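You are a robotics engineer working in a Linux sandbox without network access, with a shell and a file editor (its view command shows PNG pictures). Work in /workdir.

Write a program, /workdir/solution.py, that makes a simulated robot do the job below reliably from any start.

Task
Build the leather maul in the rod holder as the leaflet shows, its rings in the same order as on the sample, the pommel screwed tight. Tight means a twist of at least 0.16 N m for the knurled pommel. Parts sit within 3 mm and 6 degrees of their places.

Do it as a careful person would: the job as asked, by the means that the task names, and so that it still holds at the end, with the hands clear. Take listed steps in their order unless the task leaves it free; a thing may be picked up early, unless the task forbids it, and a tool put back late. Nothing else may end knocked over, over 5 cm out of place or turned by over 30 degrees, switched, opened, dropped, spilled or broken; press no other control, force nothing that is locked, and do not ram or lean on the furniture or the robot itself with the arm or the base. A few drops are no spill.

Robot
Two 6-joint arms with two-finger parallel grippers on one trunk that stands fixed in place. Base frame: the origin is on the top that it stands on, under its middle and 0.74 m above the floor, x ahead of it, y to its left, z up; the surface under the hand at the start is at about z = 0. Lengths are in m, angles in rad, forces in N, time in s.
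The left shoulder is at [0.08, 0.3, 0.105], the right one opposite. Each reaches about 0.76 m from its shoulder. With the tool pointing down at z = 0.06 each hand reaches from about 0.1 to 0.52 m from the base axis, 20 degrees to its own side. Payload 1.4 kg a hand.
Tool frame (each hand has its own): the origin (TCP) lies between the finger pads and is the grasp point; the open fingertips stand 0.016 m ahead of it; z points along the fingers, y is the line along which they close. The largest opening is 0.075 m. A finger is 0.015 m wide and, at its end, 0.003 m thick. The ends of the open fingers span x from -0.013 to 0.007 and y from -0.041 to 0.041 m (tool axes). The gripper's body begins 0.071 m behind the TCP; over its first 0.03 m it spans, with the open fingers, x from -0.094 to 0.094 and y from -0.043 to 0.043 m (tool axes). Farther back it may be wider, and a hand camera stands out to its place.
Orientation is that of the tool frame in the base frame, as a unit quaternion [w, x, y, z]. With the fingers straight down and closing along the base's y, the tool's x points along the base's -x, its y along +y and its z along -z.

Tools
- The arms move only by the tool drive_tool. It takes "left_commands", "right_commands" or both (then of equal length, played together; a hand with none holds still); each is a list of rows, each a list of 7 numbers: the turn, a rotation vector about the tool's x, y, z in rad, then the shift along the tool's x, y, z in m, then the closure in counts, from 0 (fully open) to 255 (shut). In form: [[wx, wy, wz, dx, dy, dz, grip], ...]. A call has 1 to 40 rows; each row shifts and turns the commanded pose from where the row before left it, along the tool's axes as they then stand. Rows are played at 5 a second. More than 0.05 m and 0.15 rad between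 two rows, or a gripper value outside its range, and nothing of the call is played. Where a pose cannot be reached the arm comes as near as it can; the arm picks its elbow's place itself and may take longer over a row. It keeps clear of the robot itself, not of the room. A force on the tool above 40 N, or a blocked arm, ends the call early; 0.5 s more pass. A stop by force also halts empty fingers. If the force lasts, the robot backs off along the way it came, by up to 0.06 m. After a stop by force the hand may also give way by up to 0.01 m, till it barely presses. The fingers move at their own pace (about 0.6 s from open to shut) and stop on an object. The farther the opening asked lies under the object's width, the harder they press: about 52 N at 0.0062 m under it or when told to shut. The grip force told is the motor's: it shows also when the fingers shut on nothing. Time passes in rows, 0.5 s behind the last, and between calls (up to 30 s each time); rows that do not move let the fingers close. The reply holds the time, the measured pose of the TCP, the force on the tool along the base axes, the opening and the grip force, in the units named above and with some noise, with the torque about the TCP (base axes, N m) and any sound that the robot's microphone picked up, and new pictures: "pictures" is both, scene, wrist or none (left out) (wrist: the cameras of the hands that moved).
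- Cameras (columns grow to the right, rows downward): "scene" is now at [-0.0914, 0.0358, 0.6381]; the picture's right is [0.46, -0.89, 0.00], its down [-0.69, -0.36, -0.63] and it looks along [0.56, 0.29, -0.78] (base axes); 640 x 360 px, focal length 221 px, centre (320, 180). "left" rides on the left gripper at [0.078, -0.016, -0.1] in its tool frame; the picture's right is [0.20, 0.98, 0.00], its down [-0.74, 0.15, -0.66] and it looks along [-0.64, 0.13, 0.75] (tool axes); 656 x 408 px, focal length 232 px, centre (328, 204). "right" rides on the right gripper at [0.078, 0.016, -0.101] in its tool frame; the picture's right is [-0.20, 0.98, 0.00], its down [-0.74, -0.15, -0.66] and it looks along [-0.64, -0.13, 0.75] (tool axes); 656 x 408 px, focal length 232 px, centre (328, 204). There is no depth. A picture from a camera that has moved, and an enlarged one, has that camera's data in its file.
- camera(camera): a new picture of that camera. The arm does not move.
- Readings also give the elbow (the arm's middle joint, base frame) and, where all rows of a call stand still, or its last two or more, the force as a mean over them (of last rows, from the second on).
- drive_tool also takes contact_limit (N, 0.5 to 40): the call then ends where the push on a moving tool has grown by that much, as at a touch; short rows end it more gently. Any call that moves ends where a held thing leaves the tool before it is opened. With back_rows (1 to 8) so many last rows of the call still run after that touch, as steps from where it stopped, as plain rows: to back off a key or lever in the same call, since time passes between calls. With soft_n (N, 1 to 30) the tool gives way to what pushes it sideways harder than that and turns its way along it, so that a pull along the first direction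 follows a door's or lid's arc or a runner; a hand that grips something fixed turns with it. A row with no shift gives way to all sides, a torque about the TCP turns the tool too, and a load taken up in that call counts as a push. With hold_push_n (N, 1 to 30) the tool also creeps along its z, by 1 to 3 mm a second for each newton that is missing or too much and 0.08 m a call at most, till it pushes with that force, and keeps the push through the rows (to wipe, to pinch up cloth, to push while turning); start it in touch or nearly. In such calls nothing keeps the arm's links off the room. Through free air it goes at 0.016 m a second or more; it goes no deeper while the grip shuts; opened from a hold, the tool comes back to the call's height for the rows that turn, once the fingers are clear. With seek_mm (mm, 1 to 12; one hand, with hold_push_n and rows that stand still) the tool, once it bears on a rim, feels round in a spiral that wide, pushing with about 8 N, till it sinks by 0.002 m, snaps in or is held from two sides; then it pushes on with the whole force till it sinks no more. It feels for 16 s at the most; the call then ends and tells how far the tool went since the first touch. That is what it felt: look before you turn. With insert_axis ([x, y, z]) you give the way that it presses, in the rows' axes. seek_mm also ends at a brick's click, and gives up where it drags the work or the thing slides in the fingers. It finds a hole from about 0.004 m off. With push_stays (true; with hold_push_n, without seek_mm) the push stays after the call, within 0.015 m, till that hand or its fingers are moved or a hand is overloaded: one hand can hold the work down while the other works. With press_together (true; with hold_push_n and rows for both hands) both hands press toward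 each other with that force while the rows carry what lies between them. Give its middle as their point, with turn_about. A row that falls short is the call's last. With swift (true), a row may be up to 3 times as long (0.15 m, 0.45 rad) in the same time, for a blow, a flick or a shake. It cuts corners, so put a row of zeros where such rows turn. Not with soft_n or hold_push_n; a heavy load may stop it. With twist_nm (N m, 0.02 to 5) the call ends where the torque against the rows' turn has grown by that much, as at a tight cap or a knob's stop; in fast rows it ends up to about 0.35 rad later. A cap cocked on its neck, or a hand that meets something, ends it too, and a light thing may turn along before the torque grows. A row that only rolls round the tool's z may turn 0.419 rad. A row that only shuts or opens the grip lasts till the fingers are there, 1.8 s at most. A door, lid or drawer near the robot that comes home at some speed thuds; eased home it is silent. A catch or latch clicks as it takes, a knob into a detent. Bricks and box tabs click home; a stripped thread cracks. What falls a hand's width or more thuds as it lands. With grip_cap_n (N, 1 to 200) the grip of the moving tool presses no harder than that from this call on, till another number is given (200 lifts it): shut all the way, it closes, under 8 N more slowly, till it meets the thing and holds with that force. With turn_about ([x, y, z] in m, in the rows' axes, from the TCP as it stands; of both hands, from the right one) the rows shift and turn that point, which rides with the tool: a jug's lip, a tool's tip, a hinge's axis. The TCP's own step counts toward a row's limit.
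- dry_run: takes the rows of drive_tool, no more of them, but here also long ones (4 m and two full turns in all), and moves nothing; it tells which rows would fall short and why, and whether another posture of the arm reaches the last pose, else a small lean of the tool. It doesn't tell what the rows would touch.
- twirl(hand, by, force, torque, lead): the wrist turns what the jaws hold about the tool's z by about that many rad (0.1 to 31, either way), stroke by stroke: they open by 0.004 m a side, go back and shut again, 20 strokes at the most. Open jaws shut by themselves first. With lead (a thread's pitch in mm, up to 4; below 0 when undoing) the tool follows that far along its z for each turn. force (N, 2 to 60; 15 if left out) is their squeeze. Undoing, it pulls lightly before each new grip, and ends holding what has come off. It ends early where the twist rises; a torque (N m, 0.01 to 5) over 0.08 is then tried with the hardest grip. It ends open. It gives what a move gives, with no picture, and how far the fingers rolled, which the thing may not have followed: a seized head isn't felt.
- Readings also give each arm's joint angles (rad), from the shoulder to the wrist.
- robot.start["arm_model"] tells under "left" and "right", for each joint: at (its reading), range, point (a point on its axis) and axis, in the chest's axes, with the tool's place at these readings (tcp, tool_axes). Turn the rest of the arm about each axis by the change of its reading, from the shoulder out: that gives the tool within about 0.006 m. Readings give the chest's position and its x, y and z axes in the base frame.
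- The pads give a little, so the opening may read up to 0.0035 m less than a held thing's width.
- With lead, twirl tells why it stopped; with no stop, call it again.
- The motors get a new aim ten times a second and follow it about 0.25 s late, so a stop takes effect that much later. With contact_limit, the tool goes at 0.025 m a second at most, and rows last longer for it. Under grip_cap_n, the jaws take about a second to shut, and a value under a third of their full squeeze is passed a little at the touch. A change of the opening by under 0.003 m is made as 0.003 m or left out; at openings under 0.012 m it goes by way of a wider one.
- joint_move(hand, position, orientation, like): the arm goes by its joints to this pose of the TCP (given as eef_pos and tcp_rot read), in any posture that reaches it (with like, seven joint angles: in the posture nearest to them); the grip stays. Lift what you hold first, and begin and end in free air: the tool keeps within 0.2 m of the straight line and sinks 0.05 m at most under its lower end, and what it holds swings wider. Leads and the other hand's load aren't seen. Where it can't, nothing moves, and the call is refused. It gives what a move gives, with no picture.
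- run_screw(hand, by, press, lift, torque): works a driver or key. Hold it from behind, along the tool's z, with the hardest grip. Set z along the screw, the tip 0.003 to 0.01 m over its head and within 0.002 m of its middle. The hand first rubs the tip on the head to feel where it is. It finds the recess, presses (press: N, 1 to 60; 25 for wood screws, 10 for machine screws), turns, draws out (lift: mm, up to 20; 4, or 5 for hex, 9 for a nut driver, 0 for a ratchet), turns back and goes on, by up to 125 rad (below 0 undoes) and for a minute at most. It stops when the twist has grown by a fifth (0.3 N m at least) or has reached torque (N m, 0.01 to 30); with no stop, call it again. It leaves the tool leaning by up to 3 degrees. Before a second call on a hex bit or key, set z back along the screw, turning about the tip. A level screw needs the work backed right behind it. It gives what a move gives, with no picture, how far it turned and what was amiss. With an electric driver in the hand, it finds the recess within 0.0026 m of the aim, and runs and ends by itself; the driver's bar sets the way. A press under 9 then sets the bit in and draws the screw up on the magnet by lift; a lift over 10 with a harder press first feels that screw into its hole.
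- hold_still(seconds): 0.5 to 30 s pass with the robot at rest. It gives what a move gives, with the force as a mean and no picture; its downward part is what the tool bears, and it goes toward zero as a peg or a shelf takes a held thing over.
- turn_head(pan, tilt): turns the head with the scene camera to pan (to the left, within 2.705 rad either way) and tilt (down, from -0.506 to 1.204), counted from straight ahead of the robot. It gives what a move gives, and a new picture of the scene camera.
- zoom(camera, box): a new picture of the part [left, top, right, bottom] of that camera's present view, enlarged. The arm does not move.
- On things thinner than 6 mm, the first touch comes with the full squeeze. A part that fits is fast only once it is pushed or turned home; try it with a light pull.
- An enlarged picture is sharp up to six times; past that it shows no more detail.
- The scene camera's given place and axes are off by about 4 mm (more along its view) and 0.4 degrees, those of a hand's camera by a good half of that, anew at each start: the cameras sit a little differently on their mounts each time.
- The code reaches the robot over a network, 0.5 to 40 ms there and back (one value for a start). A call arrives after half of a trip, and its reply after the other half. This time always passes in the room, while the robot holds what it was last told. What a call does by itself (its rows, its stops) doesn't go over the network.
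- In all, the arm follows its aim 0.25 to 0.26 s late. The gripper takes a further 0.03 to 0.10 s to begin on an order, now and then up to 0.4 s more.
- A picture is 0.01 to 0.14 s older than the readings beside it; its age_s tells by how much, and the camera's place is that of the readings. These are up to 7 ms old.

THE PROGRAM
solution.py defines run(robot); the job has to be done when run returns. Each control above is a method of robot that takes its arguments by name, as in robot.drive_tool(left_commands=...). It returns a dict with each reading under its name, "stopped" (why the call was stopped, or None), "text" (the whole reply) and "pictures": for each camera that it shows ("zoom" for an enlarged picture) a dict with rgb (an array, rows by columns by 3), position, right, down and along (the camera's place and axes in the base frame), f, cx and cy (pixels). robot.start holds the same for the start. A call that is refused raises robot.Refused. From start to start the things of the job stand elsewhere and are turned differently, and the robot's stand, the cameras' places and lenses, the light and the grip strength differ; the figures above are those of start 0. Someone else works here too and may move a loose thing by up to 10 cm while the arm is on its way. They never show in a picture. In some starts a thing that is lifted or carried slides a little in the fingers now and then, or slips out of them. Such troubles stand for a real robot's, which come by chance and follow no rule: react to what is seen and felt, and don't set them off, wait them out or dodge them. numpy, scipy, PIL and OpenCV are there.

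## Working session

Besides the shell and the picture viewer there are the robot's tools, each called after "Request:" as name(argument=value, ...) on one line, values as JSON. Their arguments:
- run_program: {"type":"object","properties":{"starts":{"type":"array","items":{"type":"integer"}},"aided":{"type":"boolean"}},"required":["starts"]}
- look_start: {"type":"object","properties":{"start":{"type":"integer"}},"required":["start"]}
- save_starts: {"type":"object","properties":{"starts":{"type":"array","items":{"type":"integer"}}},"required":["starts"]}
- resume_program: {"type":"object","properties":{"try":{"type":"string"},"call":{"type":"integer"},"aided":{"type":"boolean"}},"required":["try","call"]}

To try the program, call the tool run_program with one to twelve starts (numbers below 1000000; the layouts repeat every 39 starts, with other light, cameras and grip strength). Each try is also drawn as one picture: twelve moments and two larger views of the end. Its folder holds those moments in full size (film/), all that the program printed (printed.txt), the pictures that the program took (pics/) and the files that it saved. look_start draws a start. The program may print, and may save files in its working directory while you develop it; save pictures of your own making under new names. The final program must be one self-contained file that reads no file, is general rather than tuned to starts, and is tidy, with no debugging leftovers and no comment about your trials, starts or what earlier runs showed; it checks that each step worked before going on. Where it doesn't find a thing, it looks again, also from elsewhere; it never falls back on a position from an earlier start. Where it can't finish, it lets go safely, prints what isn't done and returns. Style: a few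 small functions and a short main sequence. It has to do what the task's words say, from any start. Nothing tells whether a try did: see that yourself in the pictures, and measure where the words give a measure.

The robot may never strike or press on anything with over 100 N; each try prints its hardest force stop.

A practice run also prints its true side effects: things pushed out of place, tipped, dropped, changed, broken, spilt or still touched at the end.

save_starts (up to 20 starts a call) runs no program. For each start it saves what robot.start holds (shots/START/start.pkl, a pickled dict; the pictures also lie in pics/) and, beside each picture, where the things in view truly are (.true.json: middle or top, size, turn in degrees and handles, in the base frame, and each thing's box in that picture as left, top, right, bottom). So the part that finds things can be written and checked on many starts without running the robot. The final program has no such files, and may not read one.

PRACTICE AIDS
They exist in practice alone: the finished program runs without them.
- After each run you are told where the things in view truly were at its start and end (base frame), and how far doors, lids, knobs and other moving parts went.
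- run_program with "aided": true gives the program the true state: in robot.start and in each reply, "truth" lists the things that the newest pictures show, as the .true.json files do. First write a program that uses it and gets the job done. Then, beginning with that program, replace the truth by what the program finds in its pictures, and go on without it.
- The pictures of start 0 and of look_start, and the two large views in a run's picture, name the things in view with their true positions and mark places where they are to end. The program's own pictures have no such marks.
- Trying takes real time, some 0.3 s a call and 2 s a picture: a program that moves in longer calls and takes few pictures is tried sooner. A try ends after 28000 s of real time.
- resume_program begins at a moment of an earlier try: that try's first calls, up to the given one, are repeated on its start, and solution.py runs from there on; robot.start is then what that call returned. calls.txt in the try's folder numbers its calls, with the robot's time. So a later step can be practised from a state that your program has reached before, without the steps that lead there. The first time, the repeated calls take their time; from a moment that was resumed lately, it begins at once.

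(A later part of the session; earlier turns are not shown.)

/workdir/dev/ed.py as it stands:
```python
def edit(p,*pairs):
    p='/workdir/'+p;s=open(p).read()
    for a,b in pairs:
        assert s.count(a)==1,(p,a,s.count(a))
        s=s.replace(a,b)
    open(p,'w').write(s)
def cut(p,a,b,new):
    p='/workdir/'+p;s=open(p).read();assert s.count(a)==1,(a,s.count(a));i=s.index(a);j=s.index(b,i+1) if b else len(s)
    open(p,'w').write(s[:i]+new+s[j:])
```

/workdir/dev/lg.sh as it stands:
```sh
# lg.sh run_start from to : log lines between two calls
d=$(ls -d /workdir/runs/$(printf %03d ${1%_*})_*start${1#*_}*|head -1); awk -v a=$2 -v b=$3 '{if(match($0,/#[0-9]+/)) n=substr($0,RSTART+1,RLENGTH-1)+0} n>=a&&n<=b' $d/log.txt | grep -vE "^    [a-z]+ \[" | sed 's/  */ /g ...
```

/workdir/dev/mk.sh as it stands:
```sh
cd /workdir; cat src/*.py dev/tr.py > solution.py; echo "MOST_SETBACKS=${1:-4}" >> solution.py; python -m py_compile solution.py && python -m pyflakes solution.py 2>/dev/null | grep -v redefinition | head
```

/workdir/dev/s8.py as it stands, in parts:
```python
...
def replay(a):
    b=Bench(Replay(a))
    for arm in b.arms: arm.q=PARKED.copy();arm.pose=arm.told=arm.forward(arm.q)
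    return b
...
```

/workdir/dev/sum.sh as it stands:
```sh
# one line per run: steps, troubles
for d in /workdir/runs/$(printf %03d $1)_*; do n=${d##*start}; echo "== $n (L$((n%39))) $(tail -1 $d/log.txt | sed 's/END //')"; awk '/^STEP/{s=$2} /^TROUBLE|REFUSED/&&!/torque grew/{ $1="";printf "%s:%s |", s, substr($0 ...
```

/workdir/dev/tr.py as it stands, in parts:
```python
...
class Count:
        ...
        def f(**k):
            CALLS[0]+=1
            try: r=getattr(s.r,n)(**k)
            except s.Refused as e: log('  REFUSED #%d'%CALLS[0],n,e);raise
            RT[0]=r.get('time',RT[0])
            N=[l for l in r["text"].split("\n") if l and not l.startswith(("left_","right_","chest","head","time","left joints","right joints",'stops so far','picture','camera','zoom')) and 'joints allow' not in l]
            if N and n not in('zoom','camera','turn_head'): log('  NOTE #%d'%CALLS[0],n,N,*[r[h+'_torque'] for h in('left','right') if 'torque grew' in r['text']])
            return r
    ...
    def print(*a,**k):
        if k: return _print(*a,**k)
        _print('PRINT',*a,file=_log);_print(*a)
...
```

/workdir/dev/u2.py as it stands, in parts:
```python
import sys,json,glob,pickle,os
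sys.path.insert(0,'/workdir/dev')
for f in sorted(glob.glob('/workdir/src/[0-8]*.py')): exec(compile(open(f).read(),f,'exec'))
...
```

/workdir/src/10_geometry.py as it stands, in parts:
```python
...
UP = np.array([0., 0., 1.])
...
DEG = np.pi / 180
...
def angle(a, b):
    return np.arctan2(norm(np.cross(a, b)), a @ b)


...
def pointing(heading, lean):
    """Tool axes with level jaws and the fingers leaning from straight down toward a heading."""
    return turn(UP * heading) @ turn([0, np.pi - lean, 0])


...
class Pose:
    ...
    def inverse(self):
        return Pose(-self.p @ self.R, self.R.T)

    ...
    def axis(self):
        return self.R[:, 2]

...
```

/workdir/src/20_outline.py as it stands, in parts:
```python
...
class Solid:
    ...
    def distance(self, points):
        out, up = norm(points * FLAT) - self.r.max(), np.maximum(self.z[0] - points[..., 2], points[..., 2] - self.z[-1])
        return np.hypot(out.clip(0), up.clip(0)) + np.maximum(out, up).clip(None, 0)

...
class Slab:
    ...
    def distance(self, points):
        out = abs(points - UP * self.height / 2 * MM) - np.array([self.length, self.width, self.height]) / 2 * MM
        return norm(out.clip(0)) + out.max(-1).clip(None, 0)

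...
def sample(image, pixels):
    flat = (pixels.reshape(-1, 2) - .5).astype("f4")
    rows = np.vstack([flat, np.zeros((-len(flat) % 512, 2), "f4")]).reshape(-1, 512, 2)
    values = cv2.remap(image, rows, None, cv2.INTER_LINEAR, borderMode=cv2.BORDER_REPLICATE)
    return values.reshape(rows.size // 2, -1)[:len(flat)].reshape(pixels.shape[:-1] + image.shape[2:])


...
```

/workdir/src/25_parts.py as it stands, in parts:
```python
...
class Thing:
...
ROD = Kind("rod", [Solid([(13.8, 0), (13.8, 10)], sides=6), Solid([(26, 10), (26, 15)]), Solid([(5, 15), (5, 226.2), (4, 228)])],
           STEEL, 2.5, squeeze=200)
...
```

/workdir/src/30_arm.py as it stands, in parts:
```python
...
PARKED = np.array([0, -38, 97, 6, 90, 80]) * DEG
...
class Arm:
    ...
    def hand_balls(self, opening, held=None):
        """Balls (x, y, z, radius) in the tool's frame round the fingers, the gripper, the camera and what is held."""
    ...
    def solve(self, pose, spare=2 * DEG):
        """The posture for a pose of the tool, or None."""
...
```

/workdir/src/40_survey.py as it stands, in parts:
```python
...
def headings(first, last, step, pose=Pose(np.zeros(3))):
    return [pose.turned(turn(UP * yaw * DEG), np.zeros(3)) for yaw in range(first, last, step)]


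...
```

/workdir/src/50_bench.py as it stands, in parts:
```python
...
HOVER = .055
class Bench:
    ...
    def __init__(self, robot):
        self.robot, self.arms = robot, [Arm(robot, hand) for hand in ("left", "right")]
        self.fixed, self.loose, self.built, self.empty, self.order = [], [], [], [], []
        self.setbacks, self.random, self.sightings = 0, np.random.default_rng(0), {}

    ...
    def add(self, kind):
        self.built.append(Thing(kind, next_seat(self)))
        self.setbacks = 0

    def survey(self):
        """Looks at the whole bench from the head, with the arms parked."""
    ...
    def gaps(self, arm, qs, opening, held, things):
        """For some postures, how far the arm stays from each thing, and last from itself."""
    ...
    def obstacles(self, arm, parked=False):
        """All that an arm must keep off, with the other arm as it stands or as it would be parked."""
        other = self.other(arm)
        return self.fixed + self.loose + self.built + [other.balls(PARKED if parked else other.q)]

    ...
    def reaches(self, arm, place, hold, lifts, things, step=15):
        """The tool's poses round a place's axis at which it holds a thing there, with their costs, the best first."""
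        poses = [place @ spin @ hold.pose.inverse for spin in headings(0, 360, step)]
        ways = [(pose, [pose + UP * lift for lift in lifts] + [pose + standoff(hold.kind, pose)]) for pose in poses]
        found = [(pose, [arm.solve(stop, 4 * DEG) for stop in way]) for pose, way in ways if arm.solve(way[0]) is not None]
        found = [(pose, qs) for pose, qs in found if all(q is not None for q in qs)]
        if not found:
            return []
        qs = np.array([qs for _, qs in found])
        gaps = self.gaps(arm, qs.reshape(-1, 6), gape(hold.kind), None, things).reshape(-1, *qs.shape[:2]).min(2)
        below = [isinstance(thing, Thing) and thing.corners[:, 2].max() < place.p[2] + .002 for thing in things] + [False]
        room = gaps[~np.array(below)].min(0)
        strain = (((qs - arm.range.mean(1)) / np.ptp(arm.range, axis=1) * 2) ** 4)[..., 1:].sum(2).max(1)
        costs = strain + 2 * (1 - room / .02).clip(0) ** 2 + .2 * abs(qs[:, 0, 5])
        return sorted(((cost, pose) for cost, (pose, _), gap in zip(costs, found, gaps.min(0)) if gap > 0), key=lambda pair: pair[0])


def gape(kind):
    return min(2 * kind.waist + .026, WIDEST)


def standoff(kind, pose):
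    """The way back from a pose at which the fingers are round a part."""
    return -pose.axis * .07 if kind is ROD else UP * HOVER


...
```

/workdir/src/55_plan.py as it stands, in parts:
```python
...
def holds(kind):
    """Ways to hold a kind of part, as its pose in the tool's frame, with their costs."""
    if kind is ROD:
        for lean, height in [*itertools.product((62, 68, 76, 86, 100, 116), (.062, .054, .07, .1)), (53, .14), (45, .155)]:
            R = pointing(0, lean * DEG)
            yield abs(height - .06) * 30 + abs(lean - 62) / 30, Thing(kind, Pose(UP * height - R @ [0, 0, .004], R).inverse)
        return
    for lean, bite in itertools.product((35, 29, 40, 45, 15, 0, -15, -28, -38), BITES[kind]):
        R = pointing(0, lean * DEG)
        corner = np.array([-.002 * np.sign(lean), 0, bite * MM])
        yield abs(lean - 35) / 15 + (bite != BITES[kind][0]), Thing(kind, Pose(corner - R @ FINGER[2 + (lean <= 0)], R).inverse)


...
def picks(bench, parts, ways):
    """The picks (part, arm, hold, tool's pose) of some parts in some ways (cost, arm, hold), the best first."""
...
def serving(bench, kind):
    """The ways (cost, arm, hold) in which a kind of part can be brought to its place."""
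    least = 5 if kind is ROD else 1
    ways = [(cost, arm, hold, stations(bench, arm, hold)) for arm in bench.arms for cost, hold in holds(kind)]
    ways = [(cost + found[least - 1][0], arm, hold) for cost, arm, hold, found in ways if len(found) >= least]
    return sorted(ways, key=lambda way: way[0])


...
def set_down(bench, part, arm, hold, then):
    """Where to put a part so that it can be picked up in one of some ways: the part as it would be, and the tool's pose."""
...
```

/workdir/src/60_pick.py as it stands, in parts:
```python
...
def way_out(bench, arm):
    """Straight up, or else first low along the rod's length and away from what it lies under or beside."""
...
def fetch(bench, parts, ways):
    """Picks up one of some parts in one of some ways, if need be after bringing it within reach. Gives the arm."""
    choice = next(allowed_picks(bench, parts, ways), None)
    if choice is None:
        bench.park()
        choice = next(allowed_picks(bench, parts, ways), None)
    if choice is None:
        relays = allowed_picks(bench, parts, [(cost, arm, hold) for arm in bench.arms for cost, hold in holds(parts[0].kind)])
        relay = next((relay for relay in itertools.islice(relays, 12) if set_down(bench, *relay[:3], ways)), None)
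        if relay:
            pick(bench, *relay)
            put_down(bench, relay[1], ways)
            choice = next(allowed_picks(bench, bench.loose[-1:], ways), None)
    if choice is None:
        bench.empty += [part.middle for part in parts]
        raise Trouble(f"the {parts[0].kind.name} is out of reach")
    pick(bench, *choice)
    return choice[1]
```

View /tmp/m.png

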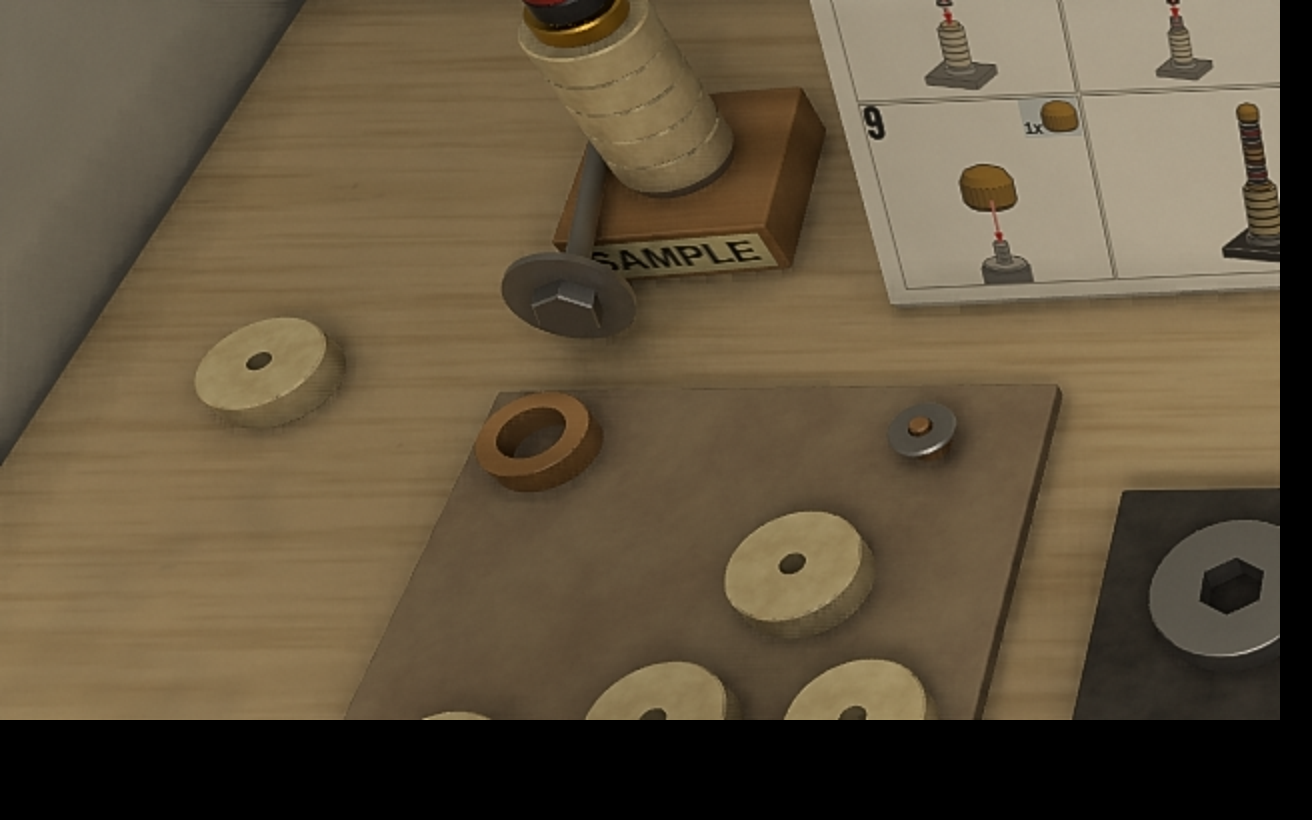

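```bash
cd /workdir/dev && cat > /tmp/t4.py <<'EOF'
import sys,time;sys.path.insert(0,'/workdir/dev')
from s8 import *
b=replay('40_187');b.survey();rod=[t for t in b.loose if t.kind is ROD][0];print(rod.pose.p,rod.pose.axis,rod.quality,'sample in rod frame',rod.pose.inverse@b.sample.pose.p*1e3)
arm=b.arms[0];things=[t for t in b.obstacles(arm,True) if t is not rod];out=[]
for lean,height in itertools.product((90,100,108,116,124,132,140),(.005,.03,.036,.042,.048,.054,.06)):
    R=pointing(0,lean*DEG);hold=Thing(ROD,Pose(UP*height-R@[0,0,.004],R).inverse)
    balls=arm.hand_balls(.012);own=(ROD.shape[1].distance(hold.pose.inverse@balls[:,:3])-balls[:,3]).min()
    o=[]
    for spin in headings(0,360,5):
        pose=rod.pose@spin@hold.pose.inverse
        qs=[arm.solve(p,4*DEG) for p in(pose+UP*.004,pose+UP*.025,pose+UP*HOVER,pose+standoff(ROD,pose))]
        if any(q is None for q in qs): continue
        g=b.gaps(arm,np.array(qs),gape(ROD),None,things);k=np.unravel_index(g.argmin(),g.shape)
        o.append((g.min(),'h%.0f lean%.0f own %.0f'%(height*1e3,lean,own*1e3),'toollean %.0f head %.0f'%(angle(pose.axis,-UP)/DEG,np.arctan2(pose.axis[1],pose.axis[0])/DEG),getattr(getattr((things+[0])[k[0]],'kind',0),'name','self'),k[1]))
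    if o: out.append(max(o))
for o in sorted(out,reverse=True)[:30]: print('%.4f'%o[0],*o[1:])
EOF
python /tmp/t4.py
```

```text
[0.46 0.54 0.03] [0.98 0.2  0.01] 0.604805230294756 sample in rod frame [ 23.29 -43.49 100.76]
0.0224 h5 lean132 own -6 toollean 42 head 11 bench 0
0.0222 h5 lean124 own -6 toollean 34 head 11 bench 0
0.0188 h5 lean116 own -9 toollean 28 head -8 bench 0
0.0153 h5 lean108 own -10 toollean 27 head -34 sample 0
0.0131 h5 lean140 own -6 toollean 59 head -14 bench 0
0.0050 h30 lean140 own -9 toollean 51 head 7 pedestal 0
0.0044 h30 lean124 own -6 toollean 36 head -3 pedestal 0
0.0043 h30 lean116 own -4 toollean 33 head -23 sample 0
0.0042 h30 lean132 own -8 toollean 43 head 1 pedestal 0
0.0003 h36 lean140 own -11 toollean 51 head 3 pedestal 0
0.0000 h36 lean132 own -8 toollean 43 head 6 pedestal 0
-0.0010 h36 lean124 own -4 toollean 36 head -3 pedestal 0
-0.0014 h36 lean116 own -0 toollean 33 head -23 pedestal 0
-0.0026 h42 lean132 own -4 toollean 43 head 1 pedestal 0
-0.0028 h42 lean124 own 0 toollean 37 head -9 pedestal 0
-0.0030 h60 lean140 own 2 toollean 51 head 3 pedestal 0
-0.0031 h54 lean140 own 0 toollean 51 head 3 pedestal 0
-0.0031 h42 lean140 own -9 toollean 52 head -1 pedestal 0
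-0.0031 h48 lean140 own -3 toollean 51 head 3 pedestal 0
-0.0035 h54 lean132 own 6 toollean 43 head 1 pedestal 0
-0.0035 h48 lean132 own 1 toollean 43 head 1 pedestal 0
-0.0036 h60 lean132 own 8 toollean 45 head -4 sample 0
-0.0041 h42 lean116 own 5 toollean 33 head -23 sample 0
-0.0041 h48 lean124 own 5 toollean 37 head -9 pedestal 0
-0.0054 h54 lean124 own 11 toollean 39 head -15 pedestal 0
-0.0059 h48 lean116 own 10 toollean 36 head -29 pedestal 0
-0.0060 h60 lean124 own 15 toollean 39 head -15 sample 0
-0.0067 h5 lean100 own -8 toollean 10 head 11 sample 0
-0.0070 h54 lean116 own 16 toollean 36 head -29 pedestal 0
-0.0091 h30 lean108 own -0 toollean 24 head -27 sample 0
```

```bash
cd /workdir/dev && sed -i 's/itertools.product((90,100,108,116,124,132,140),(.005,.03,.036,.042,.048,.054,.06))/itertools.product((116,120,124,128,132),(.038,.041,.044,.047))/; s/R@\[0,0,.004\]/R@[0,0,.009]/; s/headings(0,360,5)/headings(0,360,15)/; s/\[:30\]/[:14]/' /tmp/t4.py && python /tmp/t4.py
```

```text
[0.46 0.54 0.03] [0.98 0.2  0.01] 0.604805230294756 sample in rod frame [ 23.29 -43.49 100.76]
0.0024 h38 lean132 own -5 toollean 42 head 11 pedestal 0
0.0023 h38 lean128 own -3 toollean 38 head 11 pedestal 0
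0.0008 h41 lean132 own -4 toollean 42 head 11 pedestal 0
0.0007 h41 lean128 own -2 toollean 38 head 11 pedestal 0
0.0006 h38 lean124 own -1 toollean 37 head -9 pedestal 0
0.0002 h38 lean120 own 1 toollean 34 head -12 pedestal 0
-0.0007 h41 lean124 own 0 toollean 37 head -9 pedestal 0
-0.0011 h44 lean128 own -1 toollean 38 head 11 sample 0
-0.0011 h41 lean120 own 2 toollean 34 head -12 pedestal 0
-0.0012 h38 lean116 own 3 toollean 39 head -34 pedestal 0
-0.0012 h44 lean132 own -3 toollean 42 head 11 pedestal 0
-0.0015 h44 lean124 own 2 toollean 37 head -9 pedestal 0
-0.0017 h44 lean120 own 4 toollean 34 head -12 sample 0
-0.0023 h47 lean132 own -1 toollean 45 head -4 pedestal 0
```

```bash
cd /workdir/dev && cat > /tmp/e1.py <<'EOF'
import sys;sys.path.insert(0,'/workdir/dev')
from ed import *
edit('src/55_plan.py',('(53, .14), (45, .155)]','(53, .14), (45, .155), (128, .05)]'))
edit('src/50_bench.py',
('self.setbacks, self.random, self.sightings = 0, np.random.default_rng(0), {}','self.setbacks, self.least_gap, self.random, self.sightings = 0, 0., np.random.default_rng(0), {}'),
('''        self.setbacks = 0

''','''        self.setbacks, self.least_gap = 0, 0.

'''),
('if gap > 0), key','if gap > self.least_gap), key'))
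edit('src/60_pick.py',
('''        bench.empty += [part.middle for part in parts]
''','''        bench.empty += [part.middle for part in parts if bench.least_gap]
        bench.least_gap = -.005
'''))
EOF
python /tmp/e1.py; cat > /tmp/t4.py <<'EOF'
import sys,time;sys.path.insert(0,'/workdir/dev')
from s8 import *
b=replay('40_187');b.survey();rod=[t for t in b.loose if t.kind is ROD][0];b.least_gap=-.005
P=picks(b,[rod],[(c,a,h) for a in b.arms for c,h in holds(ROD)]);print(len(P))
W=serving(b,ROD)
for r in P[:5]:
    t=time.time();f=set_down(b,*r[:3],W);print(r[1].hand,r[2].pose.inverse.p,angle(r[3].axis,-UP)/DEG,f and (f[0].pose.p,f[0].pose.axis,angle(f[1].axis,-UP)/DEG),time.time()-t)
    a=r[1];a.pose=r[3];a.q=a.solve(r[3]);a.held=r[2];print([(p.p-a.pose.p)*1e3 for p in way_out(b,a)]);a.held=None;a.q=PARKED
EOF
python /tmp/t4.py
```

```text
1
left [-0.    0.    0.05] 40.86502004836647 (array([0.3 , 0.06, 0.04]), array([ 0.5 , -0.86, -0.1 ]), np.float64(32.31629366461552)) 1.192481279373169
[array([ 0.,  0., 20.]), array([-133.38,    3.07,   30.  ]), array([-133.38,    3.07,   55.  ])]
```

```bash
cd /workdir
sh dev/mk.sh 6; nproc; free -g | head -2
```

```text
2
               total        used        free      shared  buff/cache   available
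Mem:               3           0           3           0           0           3
```

Request:
run_program(starts=[226,206,210,212,213,217,221,225])

```text
start 226: the program ran to its end; ended at 1046 s after 844 calls; force stops 0; side effects: none; picture: runs/041_start226/film.png
truly, at the start (base frame, m): rod holder middle [0.31, 0.207, 0.016], turned -90.0 degrees; maul rod middle [0.573, 0.555, 0.035], turned -79.0 degrees; rawhide disc middle [0.232, 0.512, 0.017], turned -99.0 degrees; rawhide disc middle [0.454, 0.684, 0.008], turned 41.0 degrees; rawhide disc middle [0.254, 0.352, 0.017], turned -90.0 degrees; rawhide disc middle [0.254, 0.432, 0.017], turned -78.0 degrees; rawhide disc middle [0.329, 0.397, 0.017], turned -90.0 degrees; leather ring middle [0.16, -0.006, 0.005], turned -131.0 degrees; leather ring middle [0.164, 0.148, 0.005], turned 4.0 degrees; leather ring middle [0.126, -0.085, 0.005], turned -164.0 degrees; leather ring middle [0.444, 0.085, 0.013], turned -72.0 degrees; leather ring middle [0.334, -0.211, 0.005], turned 107.0 degrees; leather ring middle [0.499, -0.084, 0.005], turned -169.0 degrees; leather ring middle [0.443, -0.033, 0.013], turned -91.0 degrees; leather ring middle [0.165, 0.07, 0.005], turned 78.0 degrees; leather ring middle [0.272, -0.098, 0.014], turned 109.0 degrees
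truly, at the end (base frame, m): rod holder middle [0.31, 0.207, 0.016], turned -90.0 degrees; maul rod middle [0.31, 0.207, 0.135], turned -150.0 degrees; rawhide disc middle [0.31, 0.207, 0.093], turned -178.0 degrees; rawhide disc middle [0.311, 0.207, 0.045], turned -4.0 degrees; rawhide disc middle [0.31, 0.206, 0.109], turned -150.0 degrees; rawhide disc middle [0.31, 0.206, 0.077], turned -156.0 degrees; rawhide disc middle [0.311, 0.207, 0.061], turned -98.0 degrees; brass collar middle [0.31, 0.207, 0.121], turned 116.0 degrees; leather ring middle [0.31, 0.206, 0.131], turned -73.0 degrees; leather ring middle [0.31, 0.207, 0.214], turned 9.0 degrees; leather ring middle [0.31, 0.206, 0.152], turned -84.0 degrees; leather ring middle [0.31, 0.206, 0.162], turned -71.0 degrees; leather ring middle [0.31, 0.207, 0.172], turned 120.0 degrees; leather ring middle [0.31, 0.207, 0.183], turned -140.0 degrees; leather ring middle [0.31, 0.207, 0.193], turned -81.0 degrees; leather ring middle [0.309, 0.207, 0.204], turned 107.0 degrees
Setback: the rod is out of reach.
Setback: the brass collar is not where it was.
Setback: the brass collar is out of reach.
Setback: the brass collar is out of reach.
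Setback: a pose is out of reach.
Setback: a pose is out of reach.
Not done: 18 of 19 parts are in place, and the pommel is not tight.

start 206: the program ran to its end; ended at 1362 s after 1066 calls; force stops 0; side effects: none; picture: runs/041_start206/film.png
truly, at the start (base frame, m): rod holder middle [0.31, 0.107, 0.016], turned -90.0 degrees; maul rod middle [0.418, 0.498, 0.114], turned 85.0 degrees; rawhide disc middle [0.213, 0.455, 0.015], turned -25.0 degrees; rawhide disc middle [0.254, 0.342, 0.017], turned -90.0 degrees; rawhide disc middle [0.254, 0.252, 0.017], turned -90.0 degrees; rawhide disc middle [0.4, 0.353, 0.017], turned -4.0 degrees; rawhide disc middle [0.329, 0.297, 0.017], turned -90.0 degrees; brass collar middle [0.486, 0.399, 0.005], turned 46.0 degrees; leather ring middle [0.138, -0.118, 0.005], turned 126.0 degrees; leather ring middle [0.272, 0.005, 0.014], turned -96.0 degrees; leather ring middle [0.34, -0.288, 0.005], turned 90.0 degrees; leather ring middle [0.42, -0.258, 0.013], turned 156.0 degrees; leather ring middle [0.226, -0.158, 0.014], turned -159.0 degrees; leather ring middle [0.312, -0.067, 0.014], turned -15.0 degrees; leather ring middle [0.14, 0.101, 0.005], turned 104.0 degrees; leather ring middle [0.429, 0.069, 0.005], turned -164.0 degrees
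truly, at the end (base frame, m): rod holder middle [0.31, 0.107, 0.016], turned -90.0 degrees; maul rod middle [0.31, 0.107, 0.135], turned 27.0 degrees; rawhide disc middle [0.311, 0.107, 0.109], turned 163.0 degrees; rawhide disc middle [0.311, 0.107, 0.077], turned -168.0 degrees; rawhide disc middle [0.311, 0.107, 0.093], turned -164.0 degrees; rawhide disc middle [0.31, 0.107, 0.045], turned -68.0 degrees; rawhide disc middle [0.311, 0.107, 0.061], turned -139.0 degrees; brass collar middle [0.31, 0.107, 0.121], turned -26.0 degrees; leather ring middle [0.31, 0.107, 0.204], turned -157.0 degrees; leather ring middle [0.311, 0.107, 0.141], turned -83.0 degrees; leather ring middle [0.31, 0.107, 0.225], turned -124.0 degrees; leather ring middle [0.31, 0.107, 0.193], turned -80.0 degrees; leather ring middle [0.311, 0.107, 0.183], turned -130.0 degrees; leather ring middle [0.311, 0.107, 0.172], turned -21.0 degrees; leather ring middle [0.311, 0.107, 0.162], turned 89.0 degrees; leather ring middle [0.31, 0.107, 0.152], turned -133.0 degrees
Setback: a pose is out of reach.
Setback: the leather ring cannot be brought to its place in this grip.
The maul is built and its pommel is tight.

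start 210: the program ran to its end; ended at 1250 s after 946 calls; force stops 0; side effects: none; picture: runs/041_start210/film.png
truly, at the start (base frame, m): rod holder middle [0.31, 0.157, 0.016], turned -90.0 degrees; maul rod middle [0.324, 0.47, 0.123], turned 151.0 degrees; rawhide disc middle [0.227, 0.47, 0.017], turned -157.0 degrees; rawhide disc middle [0.28, 0.623, 0.008], turned -158.0 degrees; rawhide disc middle [0.254, 0.302, 0.017], turned -90.0 degrees; rawhide disc middle [0.519, 0.549, 0.008], turned -2.0 degrees; rawhide disc middle [0.329, 0.347, 0.017], turned -90.0 degrees; brass collar middle [0.376, 0.629, 0.005], turned 167.0 degrees; leather ring middle [0.145, -0.022, 0.005], turned -56.0 degrees; leather ring middle [0.171, -0.216, 0.005], turned 139.0 degrees; leather ring middle [0.231, -0.112, 0.014], turned 0.0 degrees; leather ring middle [0.277, -0.026, 0.014], turned -31.0 degrees; leather ring middle [0.45, -0.06, 0.012], turned -151.0 degrees; leather ring middle [0.388, -0.068, 0.014], turned 167.0 degrees; leather ring middle [0.421, 0.095, 0.005], turned 175.0 degrees; leather ring middle [0.493, -0.144, 0.005], turned -137.0 degrees
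truly, at the end (base frame, m): rod holder middle [0.31, 0.157, 0.016], turned -90.0 degrees; maul rod middle [0.31, 0.157, 0.135], turned 147.0 degrees; rawhide disc middle [0.31, 0.158, 0.077], turned 154.0 degrees; rawhide disc middle [0.31, 0.157, 0.045], turned 138.0 degrees; rawhide disc middle [0.31, 0.158, 0.093], turned -161.0 degrees; rawhide disc middle [0.31, 0.157, 0.061], turned -40.0 degrees; rawhide disc middle [0.31, 0.158, 0.109], turned -171.0 degrees; brass collar middle [0.31, 0.158, 0.121], turned 107.0 degrees; leather ring middle [0.309, 0.157, 0.204], turned -13.0 degrees; leather ring middle [0.309, 0.157, 0.214], turned 176.0 degrees; leather ring middle [0.31, 0.157, 0.131], turned 28.0 degrees; leather ring middle [0.309, 0.157, 0.162], turned -2.0 degrees; leather ring middle [0.31, 0.157, 0.183], turned -154.0 degrees; leather ring middle [0.309, 0.157, 0.172], turned 155.0 degrees; leather ring middle [0.309, 0.157, 0.193], turned -129.0 degrees; leather ring middle [0.31, 0.157, 0.225], turned -126.0 degrees
Setback: stopped in row 5 (left hand): the held thing left the tool; the commanded pose is now the measured one.
Setback: the rawhide disc is not where it was.
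The maul is built and its pommel is tight.

start 212: the program ran to its end; ended at 1221 s after 966 calls; force stops 0; side effects: none; picture: runs/041_start212/film.png
truly, at the start (base frame, m): rod holder middle [0.31, 0.157, 0.016], turned -90.0 degrees; maul rod middle [0.334, 0.432, 0.123], turned 57.0 degrees; rawhide disc middle [0.432, 0.599, 0.008], turned 162.0 degrees; rawhide disc middle [0.19, 0.354, 0.008], turned -54.0 degrees; rawhide disc middle [0.147, 0.064, 0.008], turned -177.0 degrees; rawhide disc middle [0.321, 0.606, 0.008], turned -136.0 degrees; rawhide disc middle [0.329, 0.347, 0.017], turned -90.0 degrees; brass collar middle [0.468, 0.435, 0.005], turned -164.0 degrees; leather ring middle [0.438, 0.106, 0.005], turned -40.0 degrees; leather ring middle [0.451, 0.176, 0.005], turned 118.0 degrees; leather ring middle [0.262, -0.064, 0.014], turned -31.0 degrees; leather ring middle [0.102, -0.029, 0.005], turned -102.0 degrees; leather ring middle [0.117, -0.131, 0.005], turned 87.0 degrees; leather ring middle [0.181, -0.258, 0.005], turned 88.0 degrees; leather ring middle [0.282, -0.271, 0.005], turned 37.0 degrees; leather ring middle [0.452, -0.086, 0.01], turned -95.0 degrees
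truly, at the end (base frame, m): rod holder middle [0.31, 0.157, 0.016], turned -90.0 degrees; maul rod middle [0.31, 0.157, 0.135], turned -94.0 degrees; rawhide disc middle [0.31, 0.158, 0.045], turned 118.0 degrees; rawhide disc middle [0.31, 0.157, 0.109], turned -44.0 degrees; rawhide disc middle [0.31, 0.157, 0.093], turned 177.0 degrees; rawhide disc middle [0.31, 0.157, 0.061], turned 170.0 degrees; rawhide disc middle [0.31, 0.157, 0.077], turned -146.0 degrees; brass collar middle [0.31, 0.158, 0.121], turned 171.0 degrees; leather ring middle [0.31, 0.157, 0.152], turned 3.0 degrees; leather ring middle [0.31, 0.158, 0.214], turned 128.0 degrees; leather ring middle [0.31, 0.157, 0.131], turned -25.0 degrees; leather ring middle [0.31, 0.158, 0.162], turned 14.0 degrees; leather ring middle [0.31, 0.157, 0.172], turned 143.0 degrees; leather ring middle [0.31, 0.158, 0.183], turned 171.0 degrees; leather ring middle [0.31, 0.158, 0.193], turned 67.0 degrees; leather ring middle [0.31, 0.158, 0.204], turned -84.0 degrees
The maul is built and its pommel is tight.

start 213: the program ran to its end; ended at 1309 s after 950 calls; force stops 0; side effects: none; picture: runs/041_start213/film.png
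truly, at the start (base frame, m): rod holder middle [0.31, 0.157, 0.016], turned -90.0 degrees; maul rod middle [0.406, 0.626, 0.016], turned -8.0 degrees; rawhide disc middle [0.247, 0.504, 0.017], turned -176.0 degrees; rawhide disc middle [0.234, 0.379, 0.017], turned -113.0 degrees; rawhide disc middle [0.254, 0.301, 0.017], turned -90.0 degrees; rawhide disc middle [0.408, 0.374, 0.017], turned 173.0 degrees; rawhide disc middle [0.329, 0.346, 0.017], turned -90.0 degrees; brass collar middle [0.372, 0.655, 0.005], turned 155.0 degrees; leather ring middle [0.434, 0.127, 0.005], turned 47.0 degrees; leather ring middle [0.147, 0.105, 0.005], turned 110.0 degrees; leather ring middle [0.379, 0.041, 0.014], turned -47.0 degrees; leather ring middle [0.34, -0.04, 0.014], turned 96.0 degrees; leather ring middle [0.478, -0.15, 0.005], turned 112.0 degrees; leather ring middle [0.225, -0.187, 0.014], turned -161.0 degrees; leather ring middle [0.095, 0.021, 0.005], turned -6.0 degrees; leather ring middle [0.424, -0.015, 0.014], turned 1.0 degrees
truly, at the end (base frame, m): rod holder middle [0.31, 0.157, 0.016], turned -90.0 degrees; maul rod middle [0.31, 0.157, 0.135], turned -32.0 degrees; rawhide disc middle [0.311, 0.157, 0.061], turned 91.0 degrees; rawhide disc middle [0.31, 0.157, 0.109], turned 156.0 degrees; rawhide disc middle [0.31, 0.157, 0.093], turned -79.0 degrees; rawhide disc middle [0.311, 0.157, 0.045], turned 91.0 degrees; rawhide disc middle [0.31, 0.157, 0.077], turned -139.0 degrees; brass collar middle [0.31, 0.157, 0.121], turned 79.0 degrees; leather ring middle [0.31, 0.157, 0.225], turned 74.0 degrees; leather ring middle [0.31, 0.157, 0.141], turned -176.0 degrees; leather ring middle [0.31, 0.157, 0.204], turned 4.0 degrees; leather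 ring middle [0.31, 0.157, 0.162], turned 125.0 degrees; leather ring middle [0.31, 0.157, 0.172], turned 110.0 degrees; leather ring middle [0.31, 0.158, 0.183], turned -118.0 degrees; leather ring middle [0.31, 0.157, 0.193], turned 112.0 degrees; leather ring middle [0.31, 0.157, 0.131], turned 11.0 degrees
Setback: the leather ring is not where it was.
The maul is built and its pommel is tight.

start 217: the program ran to its end; ended at 1409 s after 1055 calls; force stops 1, the hardest at 40 N; side effects: none; picture: runs/041_start217/film.png
truly, at the start (base frame, m): rod holder middle [0.31, -0.043, 0.016], turned -90.0 degrees; maul rod middle [0.182, 0.321, 0.114], turned -56.0 degrees; rawhide disc middle [0.472, 0.414, 0.008], turned -62.0 degrees; rawhide disc middle [0.155, 0.152, 0.008], turned 58.0 degrees; rawhide disc middle [0.254, 0.102, 0.017], turned -90.0 degrees; rawhide disc middle [0.474, 0.315, 0.008], turned -170.0 degrees; rawhide disc middle [0.329, 0.147, 0.017], turned -90.0 degrees; brass collar middle [0.43, 0.234, 0.014], turned -124.0 degrees; leather ring middle [0.422, -0.216, 0.014], turned 157.0 degrees; leather ring middle [0.258, -0.402, 0.014], turned 101.0 degrees; leather ring middle [0.452, -0.456, 0.005], turned 140.0 degrees; leather ring middle [0.362, -0.148, 0.014], turned -42.0 degrees; leather ring middle [0.18, -0.168, 0.005], turned 88.0 degrees; leather ring middle [0.501, -0.361, 0.005], turned 77.0 degrees; leather ring middle [0.076, -0.162, 0.005], turned 144.0 degrees; leather ring middle [0.333, -0.247, 0.014], turned -15.0 degrees
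truly, at the end (base frame, m): rod holder middle [0.31, -0.043, 0.016], turned -90.0 degrees; maul rod middle [0.31, -0.043, 0.135], turned -152.0 degrees; rawhide disc middle [0.31, -0.043, 0.077], turned -140.0 degrees; rawhide disc middle [0.31, -0.043, 0.093], turned 7.0 degrees; rawhide disc middle [0.31, -0.043, 0.045], turned -130.0 degrees; rawhide disc middle [0.31, -0.043, 0.109], turned 129.0 degrees; rawhide disc middle [0.31, -0.043, 0.061], turned -105.0 degrees; brass collar middle [0.31, -0.043, 0.121], turned -128.0 degrees; leather ring middle [0.31, -0.043, 0.152], turned 174.0 degrees; leather ring middle [0.31, -0.043, 0.214], turned 106.0 degrees; leather ring middle [0.31, -0.043, 0.204], turned -173.0 degrees; leather ring middle [0.31, -0.043, 0.162], turned -84.0 degrees; leather ring middle [0.31, -0.043, 0.183], turned -4.0 degrees; leather ring middle [0.31, -0.043, 0.172], turned 57.0 degrees; leather ring middle [0.31, -0.043, 0.193], turned -161.0 degrees; leather ring middle [0.31, -0.043, 0.225], turned -156.0 degrees
Setback: the leather ring cannot be brought to its place in this grip.
Setback: stopped in row 4 (right hand): the arm was blocked; the commanded pose is now the measured one.
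Setback: the leather ring cannot be brought to its place in this grip.
Setback: the rod's tip from the side cannot be made out.
The maul is built and its pommel is tight.

start 221: the program ran to its end; ended at 1333 s after 979 calls; force stops 0; side effects: none; picture: runs/041_start221/film.png
truly, at the start (base frame, m): rod holder middle [0.31, 0.157, 0.016], turned -90.0 degrees; maul rod middle [0.34, 0.626, 0.016], turned 6.0 degrees; rawhide disc middle [0.147, 0.418, 0.008], turned -80.0 degrees; rawhide disc middle [0.454, 0.426, 0.014], turned -127.0 degrees; rawhide disc middle [0.254, 0.301, 0.017], turned -90.0 degrees; rawhide disc middle [0.272, 0.513, 0.017], turned -166.0 degrees; rawhide disc middle [0.329, 0.346, 0.017], turned -90.0 degrees; brass collar middle [0.503, 0.538, 0.005], turned -25.0 degrees; leather ring middle [0.229, -0.059, 0.014], turned 145.0 degrees; leather ring middle [0.389, -0.177, 0.014], turned -98.0 degrees; leather ring middle [0.297, -0.112, 0.014], turned -170.0 degrees; leather ring middle [0.24, 0.046, 0.014], turned 72.0 degrees; leather ring middle [0.39, -0.096, 0.014], turned 135.0 degrees; leather ring middle [0.388, 0.006, 0.014], turned -136.0 degrees; leather ring middle [0.156, -0.009, 0.005], turned -58.0 degrees; leather ring middle [0.329, 0.003, 0.014], turned 4.0 degrees
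truly, at the end (base frame, m): rod holder middle [0.31, 0.157, 0.016], turned -90.0 degrees; maul rod middle [0.31, 0.157, 0.135], turned 29.0 degrees; rawhide disc middle [0.31, 0.158, 0.109], turned 123.0 degrees; rawhide disc middle [0.311, 0.158, 0.093], turned 139.0 degrees; rawhide disc middle [0.31, 0.157, 0.077], turned -137.0 degrees; rawhide disc middle [0.31, 0.157, 0.045], turned 117.0 degrees; rawhide disc middle [0.31, 0.157, 0.061], turned -138.0 degrees; brass collar middle [0.31, 0.158, 0.121], turned -55.0 degrees; leather ring middle [0.311, 0.158, 0.152], turned -146.0 degrees; leather ring middle [0.311, 0.157, 0.141], turned -66.0 degrees; leather ring middle [0.31, 0.158, 0.131], turned -143.0 degrees; leather ring middle [0.311, 0.158, 0.193], turned 109.0 degrees; leather ring middle [0.31, 0.158, 0.172], turned 165.0 degrees; leather ring middle [0.311, 0.158, 0.183], turned -140.0 degrees; leather ring middle [0.311, 0.158, 0.162], turned 11.0 degrees; leather ring middle [0.31, 0.157, 0.204], turned 19.0 degrees
Setback: the rawhide disc is not where it was.
Setback: a pose is out of reach.
The maul is built and its pommel is tight.

start 225: the program ran to its end; ended at 1286 s after 1039 calls; force stops 0; side effects: none; picture: runs/041_start225/film.png
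truly, at the start (base frame, m): rod holder middle [0.31, -0.143, 0.016], turned -90.0 degrees; maul rod middle [0.37, 0.278, 0.114], turned -41.0 degrees; rawhide disc middle [0.092, 0.07, 0.008], turned -55.0 degrees; rawhide disc middle [0.238, 0.174, 0.017], turned -92.0 degrees; rawhide disc middle [0.254, 0.002, 0.017], turned -90.0 degrees; rawhide disc middle [0.309, 0.185, 0.017], turned -92.0 degrees; rawhide disc middle [0.329, 0.047, 0.017], turned -90.0 degrees; brass collar middle [0.458, 0.087, 0.009], turned -101.0 degrees; leather ring middle [0.411, -0.361, 0.014], turned -53.0 degrees; leather ring middle [0.229, -0.238, 0.011], turned -105.0 degrees; leather ring middle [0.452, -0.204, 0.005], turned -79.0 degrees; leather ring middle [0.297, -0.29, 0.014], turned 85.0 degrees; leather ring middle [0.456, -0.563, 0.005], turned -151.0 degrees; leather ring middle [0.492, -0.451, 0.005], turned 146.0 degrees; leather ring middle [0.119, -0.172, 0.005], turned 173.0 degrees; leather ring middle [0.41, -0.422, 0.014], turned 30.0 degrees
truly, at the end (base frame, m): rod holder middle [0.31, -0.143, 0.016], turned -90.0 degrees; maul rod middle [0.31, -0.143, 0.135], turned -92.0 degrees; rawhide disc middle [0.311, -0.143, 0.109], turned 175.0 degrees; rawhide disc middle [0.311, -0.143, 0.093], turned -136.0 degrees; rawhide disc middle [0.31, -0.143, 0.061], turned -125.0 degrees; rawhide disc middle [0.311, -0.143, 0.077], turned -95.0 degrees; rawhide disc middle [0.31, -0.143, 0.045], turned -107.0 degrees; brass collar middle [0.311, -0.143, 0.121], turned -86.0 degrees; leather ring middle [0.311, -0.143, 0.131], turned 19.0 degrees; leather ring middle [0.31, -0.143, 0.214], turned 173.0 degrees; leather ring middle [0.31, -0.143, 0.152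], turned -64.0 degrees; leather ring middle [0.31, -0.143, 0.162], turned 85.0 degrees; leather ring middle [0.31, -0.143, 0.172], turned -87.0 degrees; leather ring middle [0.31, -0.143, 0.183], turned -157.0 degrees; leather ring middle [0.31, -0.143, 0.193], turned -177.0 degrees; leather ring middle [0.31, -0.143, 0.225], turned 5.0 degrees
Setback: the leather ring is out of reach.
The maul is built and its pommel is tight.
```

```bash
cd /workdir; sh dev/sum.sh 41; for d in runs/041_*; do echo -n "${d##*start}: "; awk '/^STEP tighten/{on=1} on&&/^  look/{g=$4} on&&/^  turn/{c++; if($3=="True")printf "%d:%sR ", c,g}' $d/log.txt; echo; done
```

```text
== 206 (L11) #1066 sim 1362 real 2593
14: #659 a pose is out of reach |14: #659 a pose is out of reach |15: #729 ring cannot be brought to its place in thi |15: #729 ring cannot be brought to its place in thi |
== 210 (L15) #946 sim 1250 real 2602
3: #132 row 5 (left hand): held thing left |3: #133 disc is not in fingers |3: #135 disc is not in fingers |4: #190 disc is not where it was |
== 212 (L17) #966 sim 1220 real 2704
18: #723 pommel lies otherwise than it seemed |
== 213 (L18) #950 sim 1309 real 2678
14: #557 ring is not where it was |
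== 217 (L22) #1055 sim 1409 real 2929
12: #475 ring cannot be brought to its place in thi |12: #475 ring cannot be brought to its place in thi |12: #506 row 12 (right hand): force on tool |12: #508 row 4 (right hand): arm was blocked; th |12: #540 row 10 (right hand): arm was blocked; t |13: #573 ring cannot be brought to its place in thi |13: #573 ring cannot be brought to its place in thi |17: #774 rod's tip from side ? |17: #776 rod's tip from side ? |
== 221 (L26) #979 sim 1333 real 2804
3: #177 disc is not where it was |16: #615 a pose is out of reach |18: #694 pommel lies otherwise than it seemed |
== 225 (L30) #1039 sim 1286 real 2795
16: #702 ring is out of reach |
== 226 (L31) #844 sim 1046 real 1376
0: #24 rod is out of reach |6: #288 brass collar is not where it was |6: #310 brass collar is out of reach |6: #335 brass collar is out of reach |18: #843 a pose is out of reach |18: #843 a pose is out of reach |
206: 24:0.76R 25:1.38R 
210: 25:1.91R 26:1.94R 
212: 30:0.89R 31:0.50R 
213: 28:1.13R 29:1.30R 
217: 21:2.35R 22:2.28R 
221: 30:0.84R 31:1.27R 
225: 25:1.68R 26:1.61R 
226: 
```

```bash
cd /workdir && sh dev/lg.sh 41_217 452 545 150
```

```text
 fit #452 l from_side ring q0.67 d [0.84 2.17 -1.26] tilt 1.2
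 fit #452 l from_side tip q0.69 d [-1.82 -0.78 1.49] tilt 0.2
 look #452 miss [-1.89 1.18 4.42] held [4.93 -0.49 18.01]
 nudge #453 [0.34 -0.25 -0.55]
 fit #454 r see_held ring q0.76 d [-0.11 0.11 -0.09] tilt 0.1
 fit #454 r look tip q0.76 d [0.53 0.86 -1.5] tilt 0.1
 fit #455 l from_side ring q0.71 d [1.08 0.34 -0.98] tilt 1.4
 fit #455 l from_side tip q0.69 d [-0.96 -0.43 0.97] tilt 0.1
 look #455 miss [-0.15 -0.16 3.96] held [5.01 -0.34 18.06]
 nudge #456 [1.01 0.04 4.79]
 glide #457 [0.12 -1.05 4.61] [1.8 1.5 2.1] [-0.04 0.05 0.08]
 fit #458 r see_held ring q0.67 d [0.37 -0. 0.2] tilt 2.5
 push #458 0.013517189330238651
 glide #459 [-13.68 -12.77 -36.12] [-1.4 -2.4 6.7] [-0.09 0.03 -0.04]
 jaws #460 0.0591
 glide #461 [0.19 -0.56 1.07] [-2.8 -4.0 -5.8] [0.06 0.0 0.0]
 fit #462 s landed ring q0.79 d [0.01 0.07 0.57] tilt 0.0
 landed #462 True
STEP 12 leather ring tan #462 sim 558 real 730
 NOTE #463 dry_run ["right hand would fall short: row 12 (row 12: the arm would meet the robot's body; short by 0.004 m and 0.017 rad; no clear postur
 NOTE #464 dry_run ['left hand would fall short: row 5 6 7 8 9 10 11 12 (row 5: the arm would meet the other arm; short by 0.026 m and 0.017 rad; anot
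 NOTE #465 dry_run ['every row is in reach']
 PICK right [175.36 -163.05 -0.] lean 35 heading 0 [3.36 0. 17.15]
 travel #466 right [164.29 -165.68 66.87] [4.01 2.59 4.13]
 fit #467 r best_match ring q0.73 d [-2.87 -7.43 1.05] tilt 1.0
 learn #467 right miss [2.87 7.43 -1.05] 1.0 -> [2.19 6.2 -0.9] [0.3 0.3 -0. 1.8 0.8 -2.7] [-0. 3.]
 glide #468 [3.16 1.07 4.29] [-0.1 0.7 0.5] [-0.03 0.04 0.05]
 fit #469 r best_match ring q0.70 d [0.42 -0.26 -0.15] tilt 0.2
 glide #470 [3.18 1.28 3.26] [-1.1 -0.3 2.6] [0.21 0.08 0.08]
 nudge #472 [0.48 -0.42 1.42]
 glide #473 [0.67 -0.28 -3.52] [-0.9 -5.3 9.0] [0.23 0.1 0.14]
 jaws #474 0.0322
 glide #475 [1.52 -0.54 4.82] [1.3 -2.3 -1.1] [-0.02 -0.01 0.07]
TROUBLE #475 the leather ring cannot be brought to its place in this grip
TROUBLE #475 the leather ring cannot be brought to its place in this grip
PRINT Setback: the leather ring cannot be brought to its place in this grip.
 fit #476 r see_held ring q0.75 d [-2.11 -0.48 -1.27] tilt 0.8
 travel #477 right [290.15 -564.18 67.81] [6.45 -1.88 4.37]
 fit #478 r see_held ring q0.80 d [-0.07 -0.32 -0.7] tilt 0.2
 glide #479 [2.07 -2.73 3.42] [-1.1 1.2 -0.3] [-0.04 -0.01 0.0]
 nudge #479 [2.08 -2.68 1.41]
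 press #481 [297.45 -565.2 17.33]
 jaws #482 0.0588
 glide #483 [-0.95 -1.27 3.82] [-1.1 2.3 -1.6] [-0.1 -0.06 -0.01]
 travel #484 left [314.46 258.09 576.43] [1.22 -1.05 1.94]
 travel #485 right [321.39 -257.51 575.55] [2.4 1.82 -0.46]
 fit #486 s landed ring q0.76 d [0.01 0.08 -9.92] tilt 0.0
 landed #486 False
 survey #495 ['black' 'red' 'black' 'brown' 'tan' 'tan' 'brown' 'black' 'red' 'black'] 
STEP 12 leather ring tan #495 sim 597 real 773
 PICK right [300.11 -559.8 -0.] lean 40 heading 0 [3.47 0. 17.29]
 travel #496 right [287.11 -561.08 67.88] [4.53 1.25 2.58]
 fit #497 r best_match ring q0.72 d [2.43 -8.91 -0.66] tilt 0.6
 learn #497 right miss [-2.43 8.91 0.66] 0.6 -> [-1.95 7.06 0.54] [0.2 0.2 0.1 1.9 0.8 -2.8] [-0. 4.]
 glide #498 [2.28 -1.15 -0.1] [-0.1 1.0 -1.2] [0.04 0.01 -0.03]
 fit #499 r best_match ring q0.72 d [-0.41 0.12 0.36] tilt 0.1
 glide #500 [1.54 -1.14 -0.01] [-1.3 2.0 0.1] [-0.07 -0.01 -0.05]
 nudge #501 [0.83 0.53 -1.38]
 glide #502 [-2.19 0.76 -4.81] [0.3 0.4 2.3] [-0.01 0.03 0.0]
 jaws #503 0.0321
 glide #504 [-1.44 -0.07 1.91] [-0.3 1.4 -1.5] [-0.04 0.0 -0.03]
 NOTE #505 drive_tool ['the right forearm leant on something up to 9 N' 'stopped in row 12 (right hand): the force on the tool passed its limit at 40 
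TROUBLE #506 stopped in row 12 (right hand): the force on the tool passed its limit at 40 N (the readings are from after the stop); the commanded pose
 NOTE #507 drive_tool ['the right forearm leant on something up to 12 N' 'stopped in row 4 (right hand): the arm was blocked; the commanded pose is no
 NOTE #508 joint_move ['the right forearm leant on something up to 5 N']
TROUBLE #508 stopped in row 4 (right hand): the arm was blocked; the commanded pose is now the measured one
PRINT Setback: stopped in row 4 (right hand): the arm was blocked; the commanded pose is now the measured one.
 fit #509 r see_held ring q0.77 d [-3.35 -1.74 -1.29] tilt 0.7
 travel #510 right [293.28 -567.7 67.74] [3.37 1.53 4.51]
 fit #511 r see_held ring q0.79 d [-0.31 -0.23 -0.29] tilt 0.2
 glide #512 [0.04 -2.24 -1.34] [1.0 -0.2 1.3] [0.02 0.08 0.03]
 nudge #513 [-0.53 0.7 -1.89]
 press #515 [304. -572.41 17.01]
 jaws #516 0.0591
 glide #517 [0.16 -0.72 2.13] [0.3 0.8 -1.2] [-0.04 -0.03 0.01]
 travel #518 right [320.47 -250.03 576.18] [3.04 -4.68 -1.74]
 fit #519 s landed ring q0.77 d [0.01 0.09 -9.92] tilt 0.0
 landed #519 False
 survey #528 ['black' 'red' 'black' 'brown' 'tan' 'tan' 'brown' 'black' 'red' 'black'] 
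STEP 12 leather ring tan #528 sim 646 real 822
 PICK right [306.51 -569.05 -0.] lean 40 heading 30 [3.47 0. 17.29]
 travel #529 right [293.87 -573.05 69.65] [5.31 -0.24 0.81]
 fit #530 r best_match ring q0.73 d [2.77 -5.36 0.44] tilt 0.4
 learn #530 right miss [-2.77 5.36 -0.44] 0.4 -> [-2.26 4.59 -0.54] [0.2 0.1 0.2 1.9 0.8 -2.8] [-0. 4.]
 glide #531 [2.28 1.19 -0.23] [0.1 0.2 0.8] [-0.04 0.1 -0.04]
 fit #532 r best_match ring q0.70 d [-1.02 -0.83 0.3] tilt 0.1
 glide #533 [2.19 0.28 0.07] [0.2 -0.8 0.9] [0.0 0.09 -0.06]
 nudge #535 [0.19 -0.05 -0.95]
 glide #536 [-0.1 -0.13 -3.98] [0.1 -1.0 3.1] [0.0 0.12 0.05]
 jaws #537 0.0314
 glide #538 [1.28 -1.8 3.88] [1.3 -0.4 -0.6] [0.0 0.02 -0.01]
 NOTE #539 drive_tool ['the right forearm leant on something up to 23 N' 'stopped in row 10 (right hand): the arm was blocked; the commanded pose is n
TROUBLE #540 stopped in row 10 (right hand): the arm was blocked; the commanded pose is now the measured one
 travel #541 right [298.97 -45.35 306.48] [0.45 -1.73 -2.22]
 travel #542 left [176.44 137.93 318.82] [0.53 -0.14 1.19]
 fit #543 r see_held ring q0.74 d [0.27 -0.82 -1.32] tilt 0.5
 fit #543 r look tip q0.78 d [3.66 0.09 -0.87] tilt 0.9
 fit #544 l from_side ring q0.67 d [2.62 1.53 -2.57] tilt 0.8
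 fit #544 l from_side tip q0.63 d [-1.96 -0.84 0.9] tilt 0.3
 look #544 miss [-1.61 1.85 40.88] held [4.43 -0.84 18.2]
 glide #545 [1.95 -0.29 1.98] [2.6 2.8 4.1] [-0.06 0.04 0.08]
```

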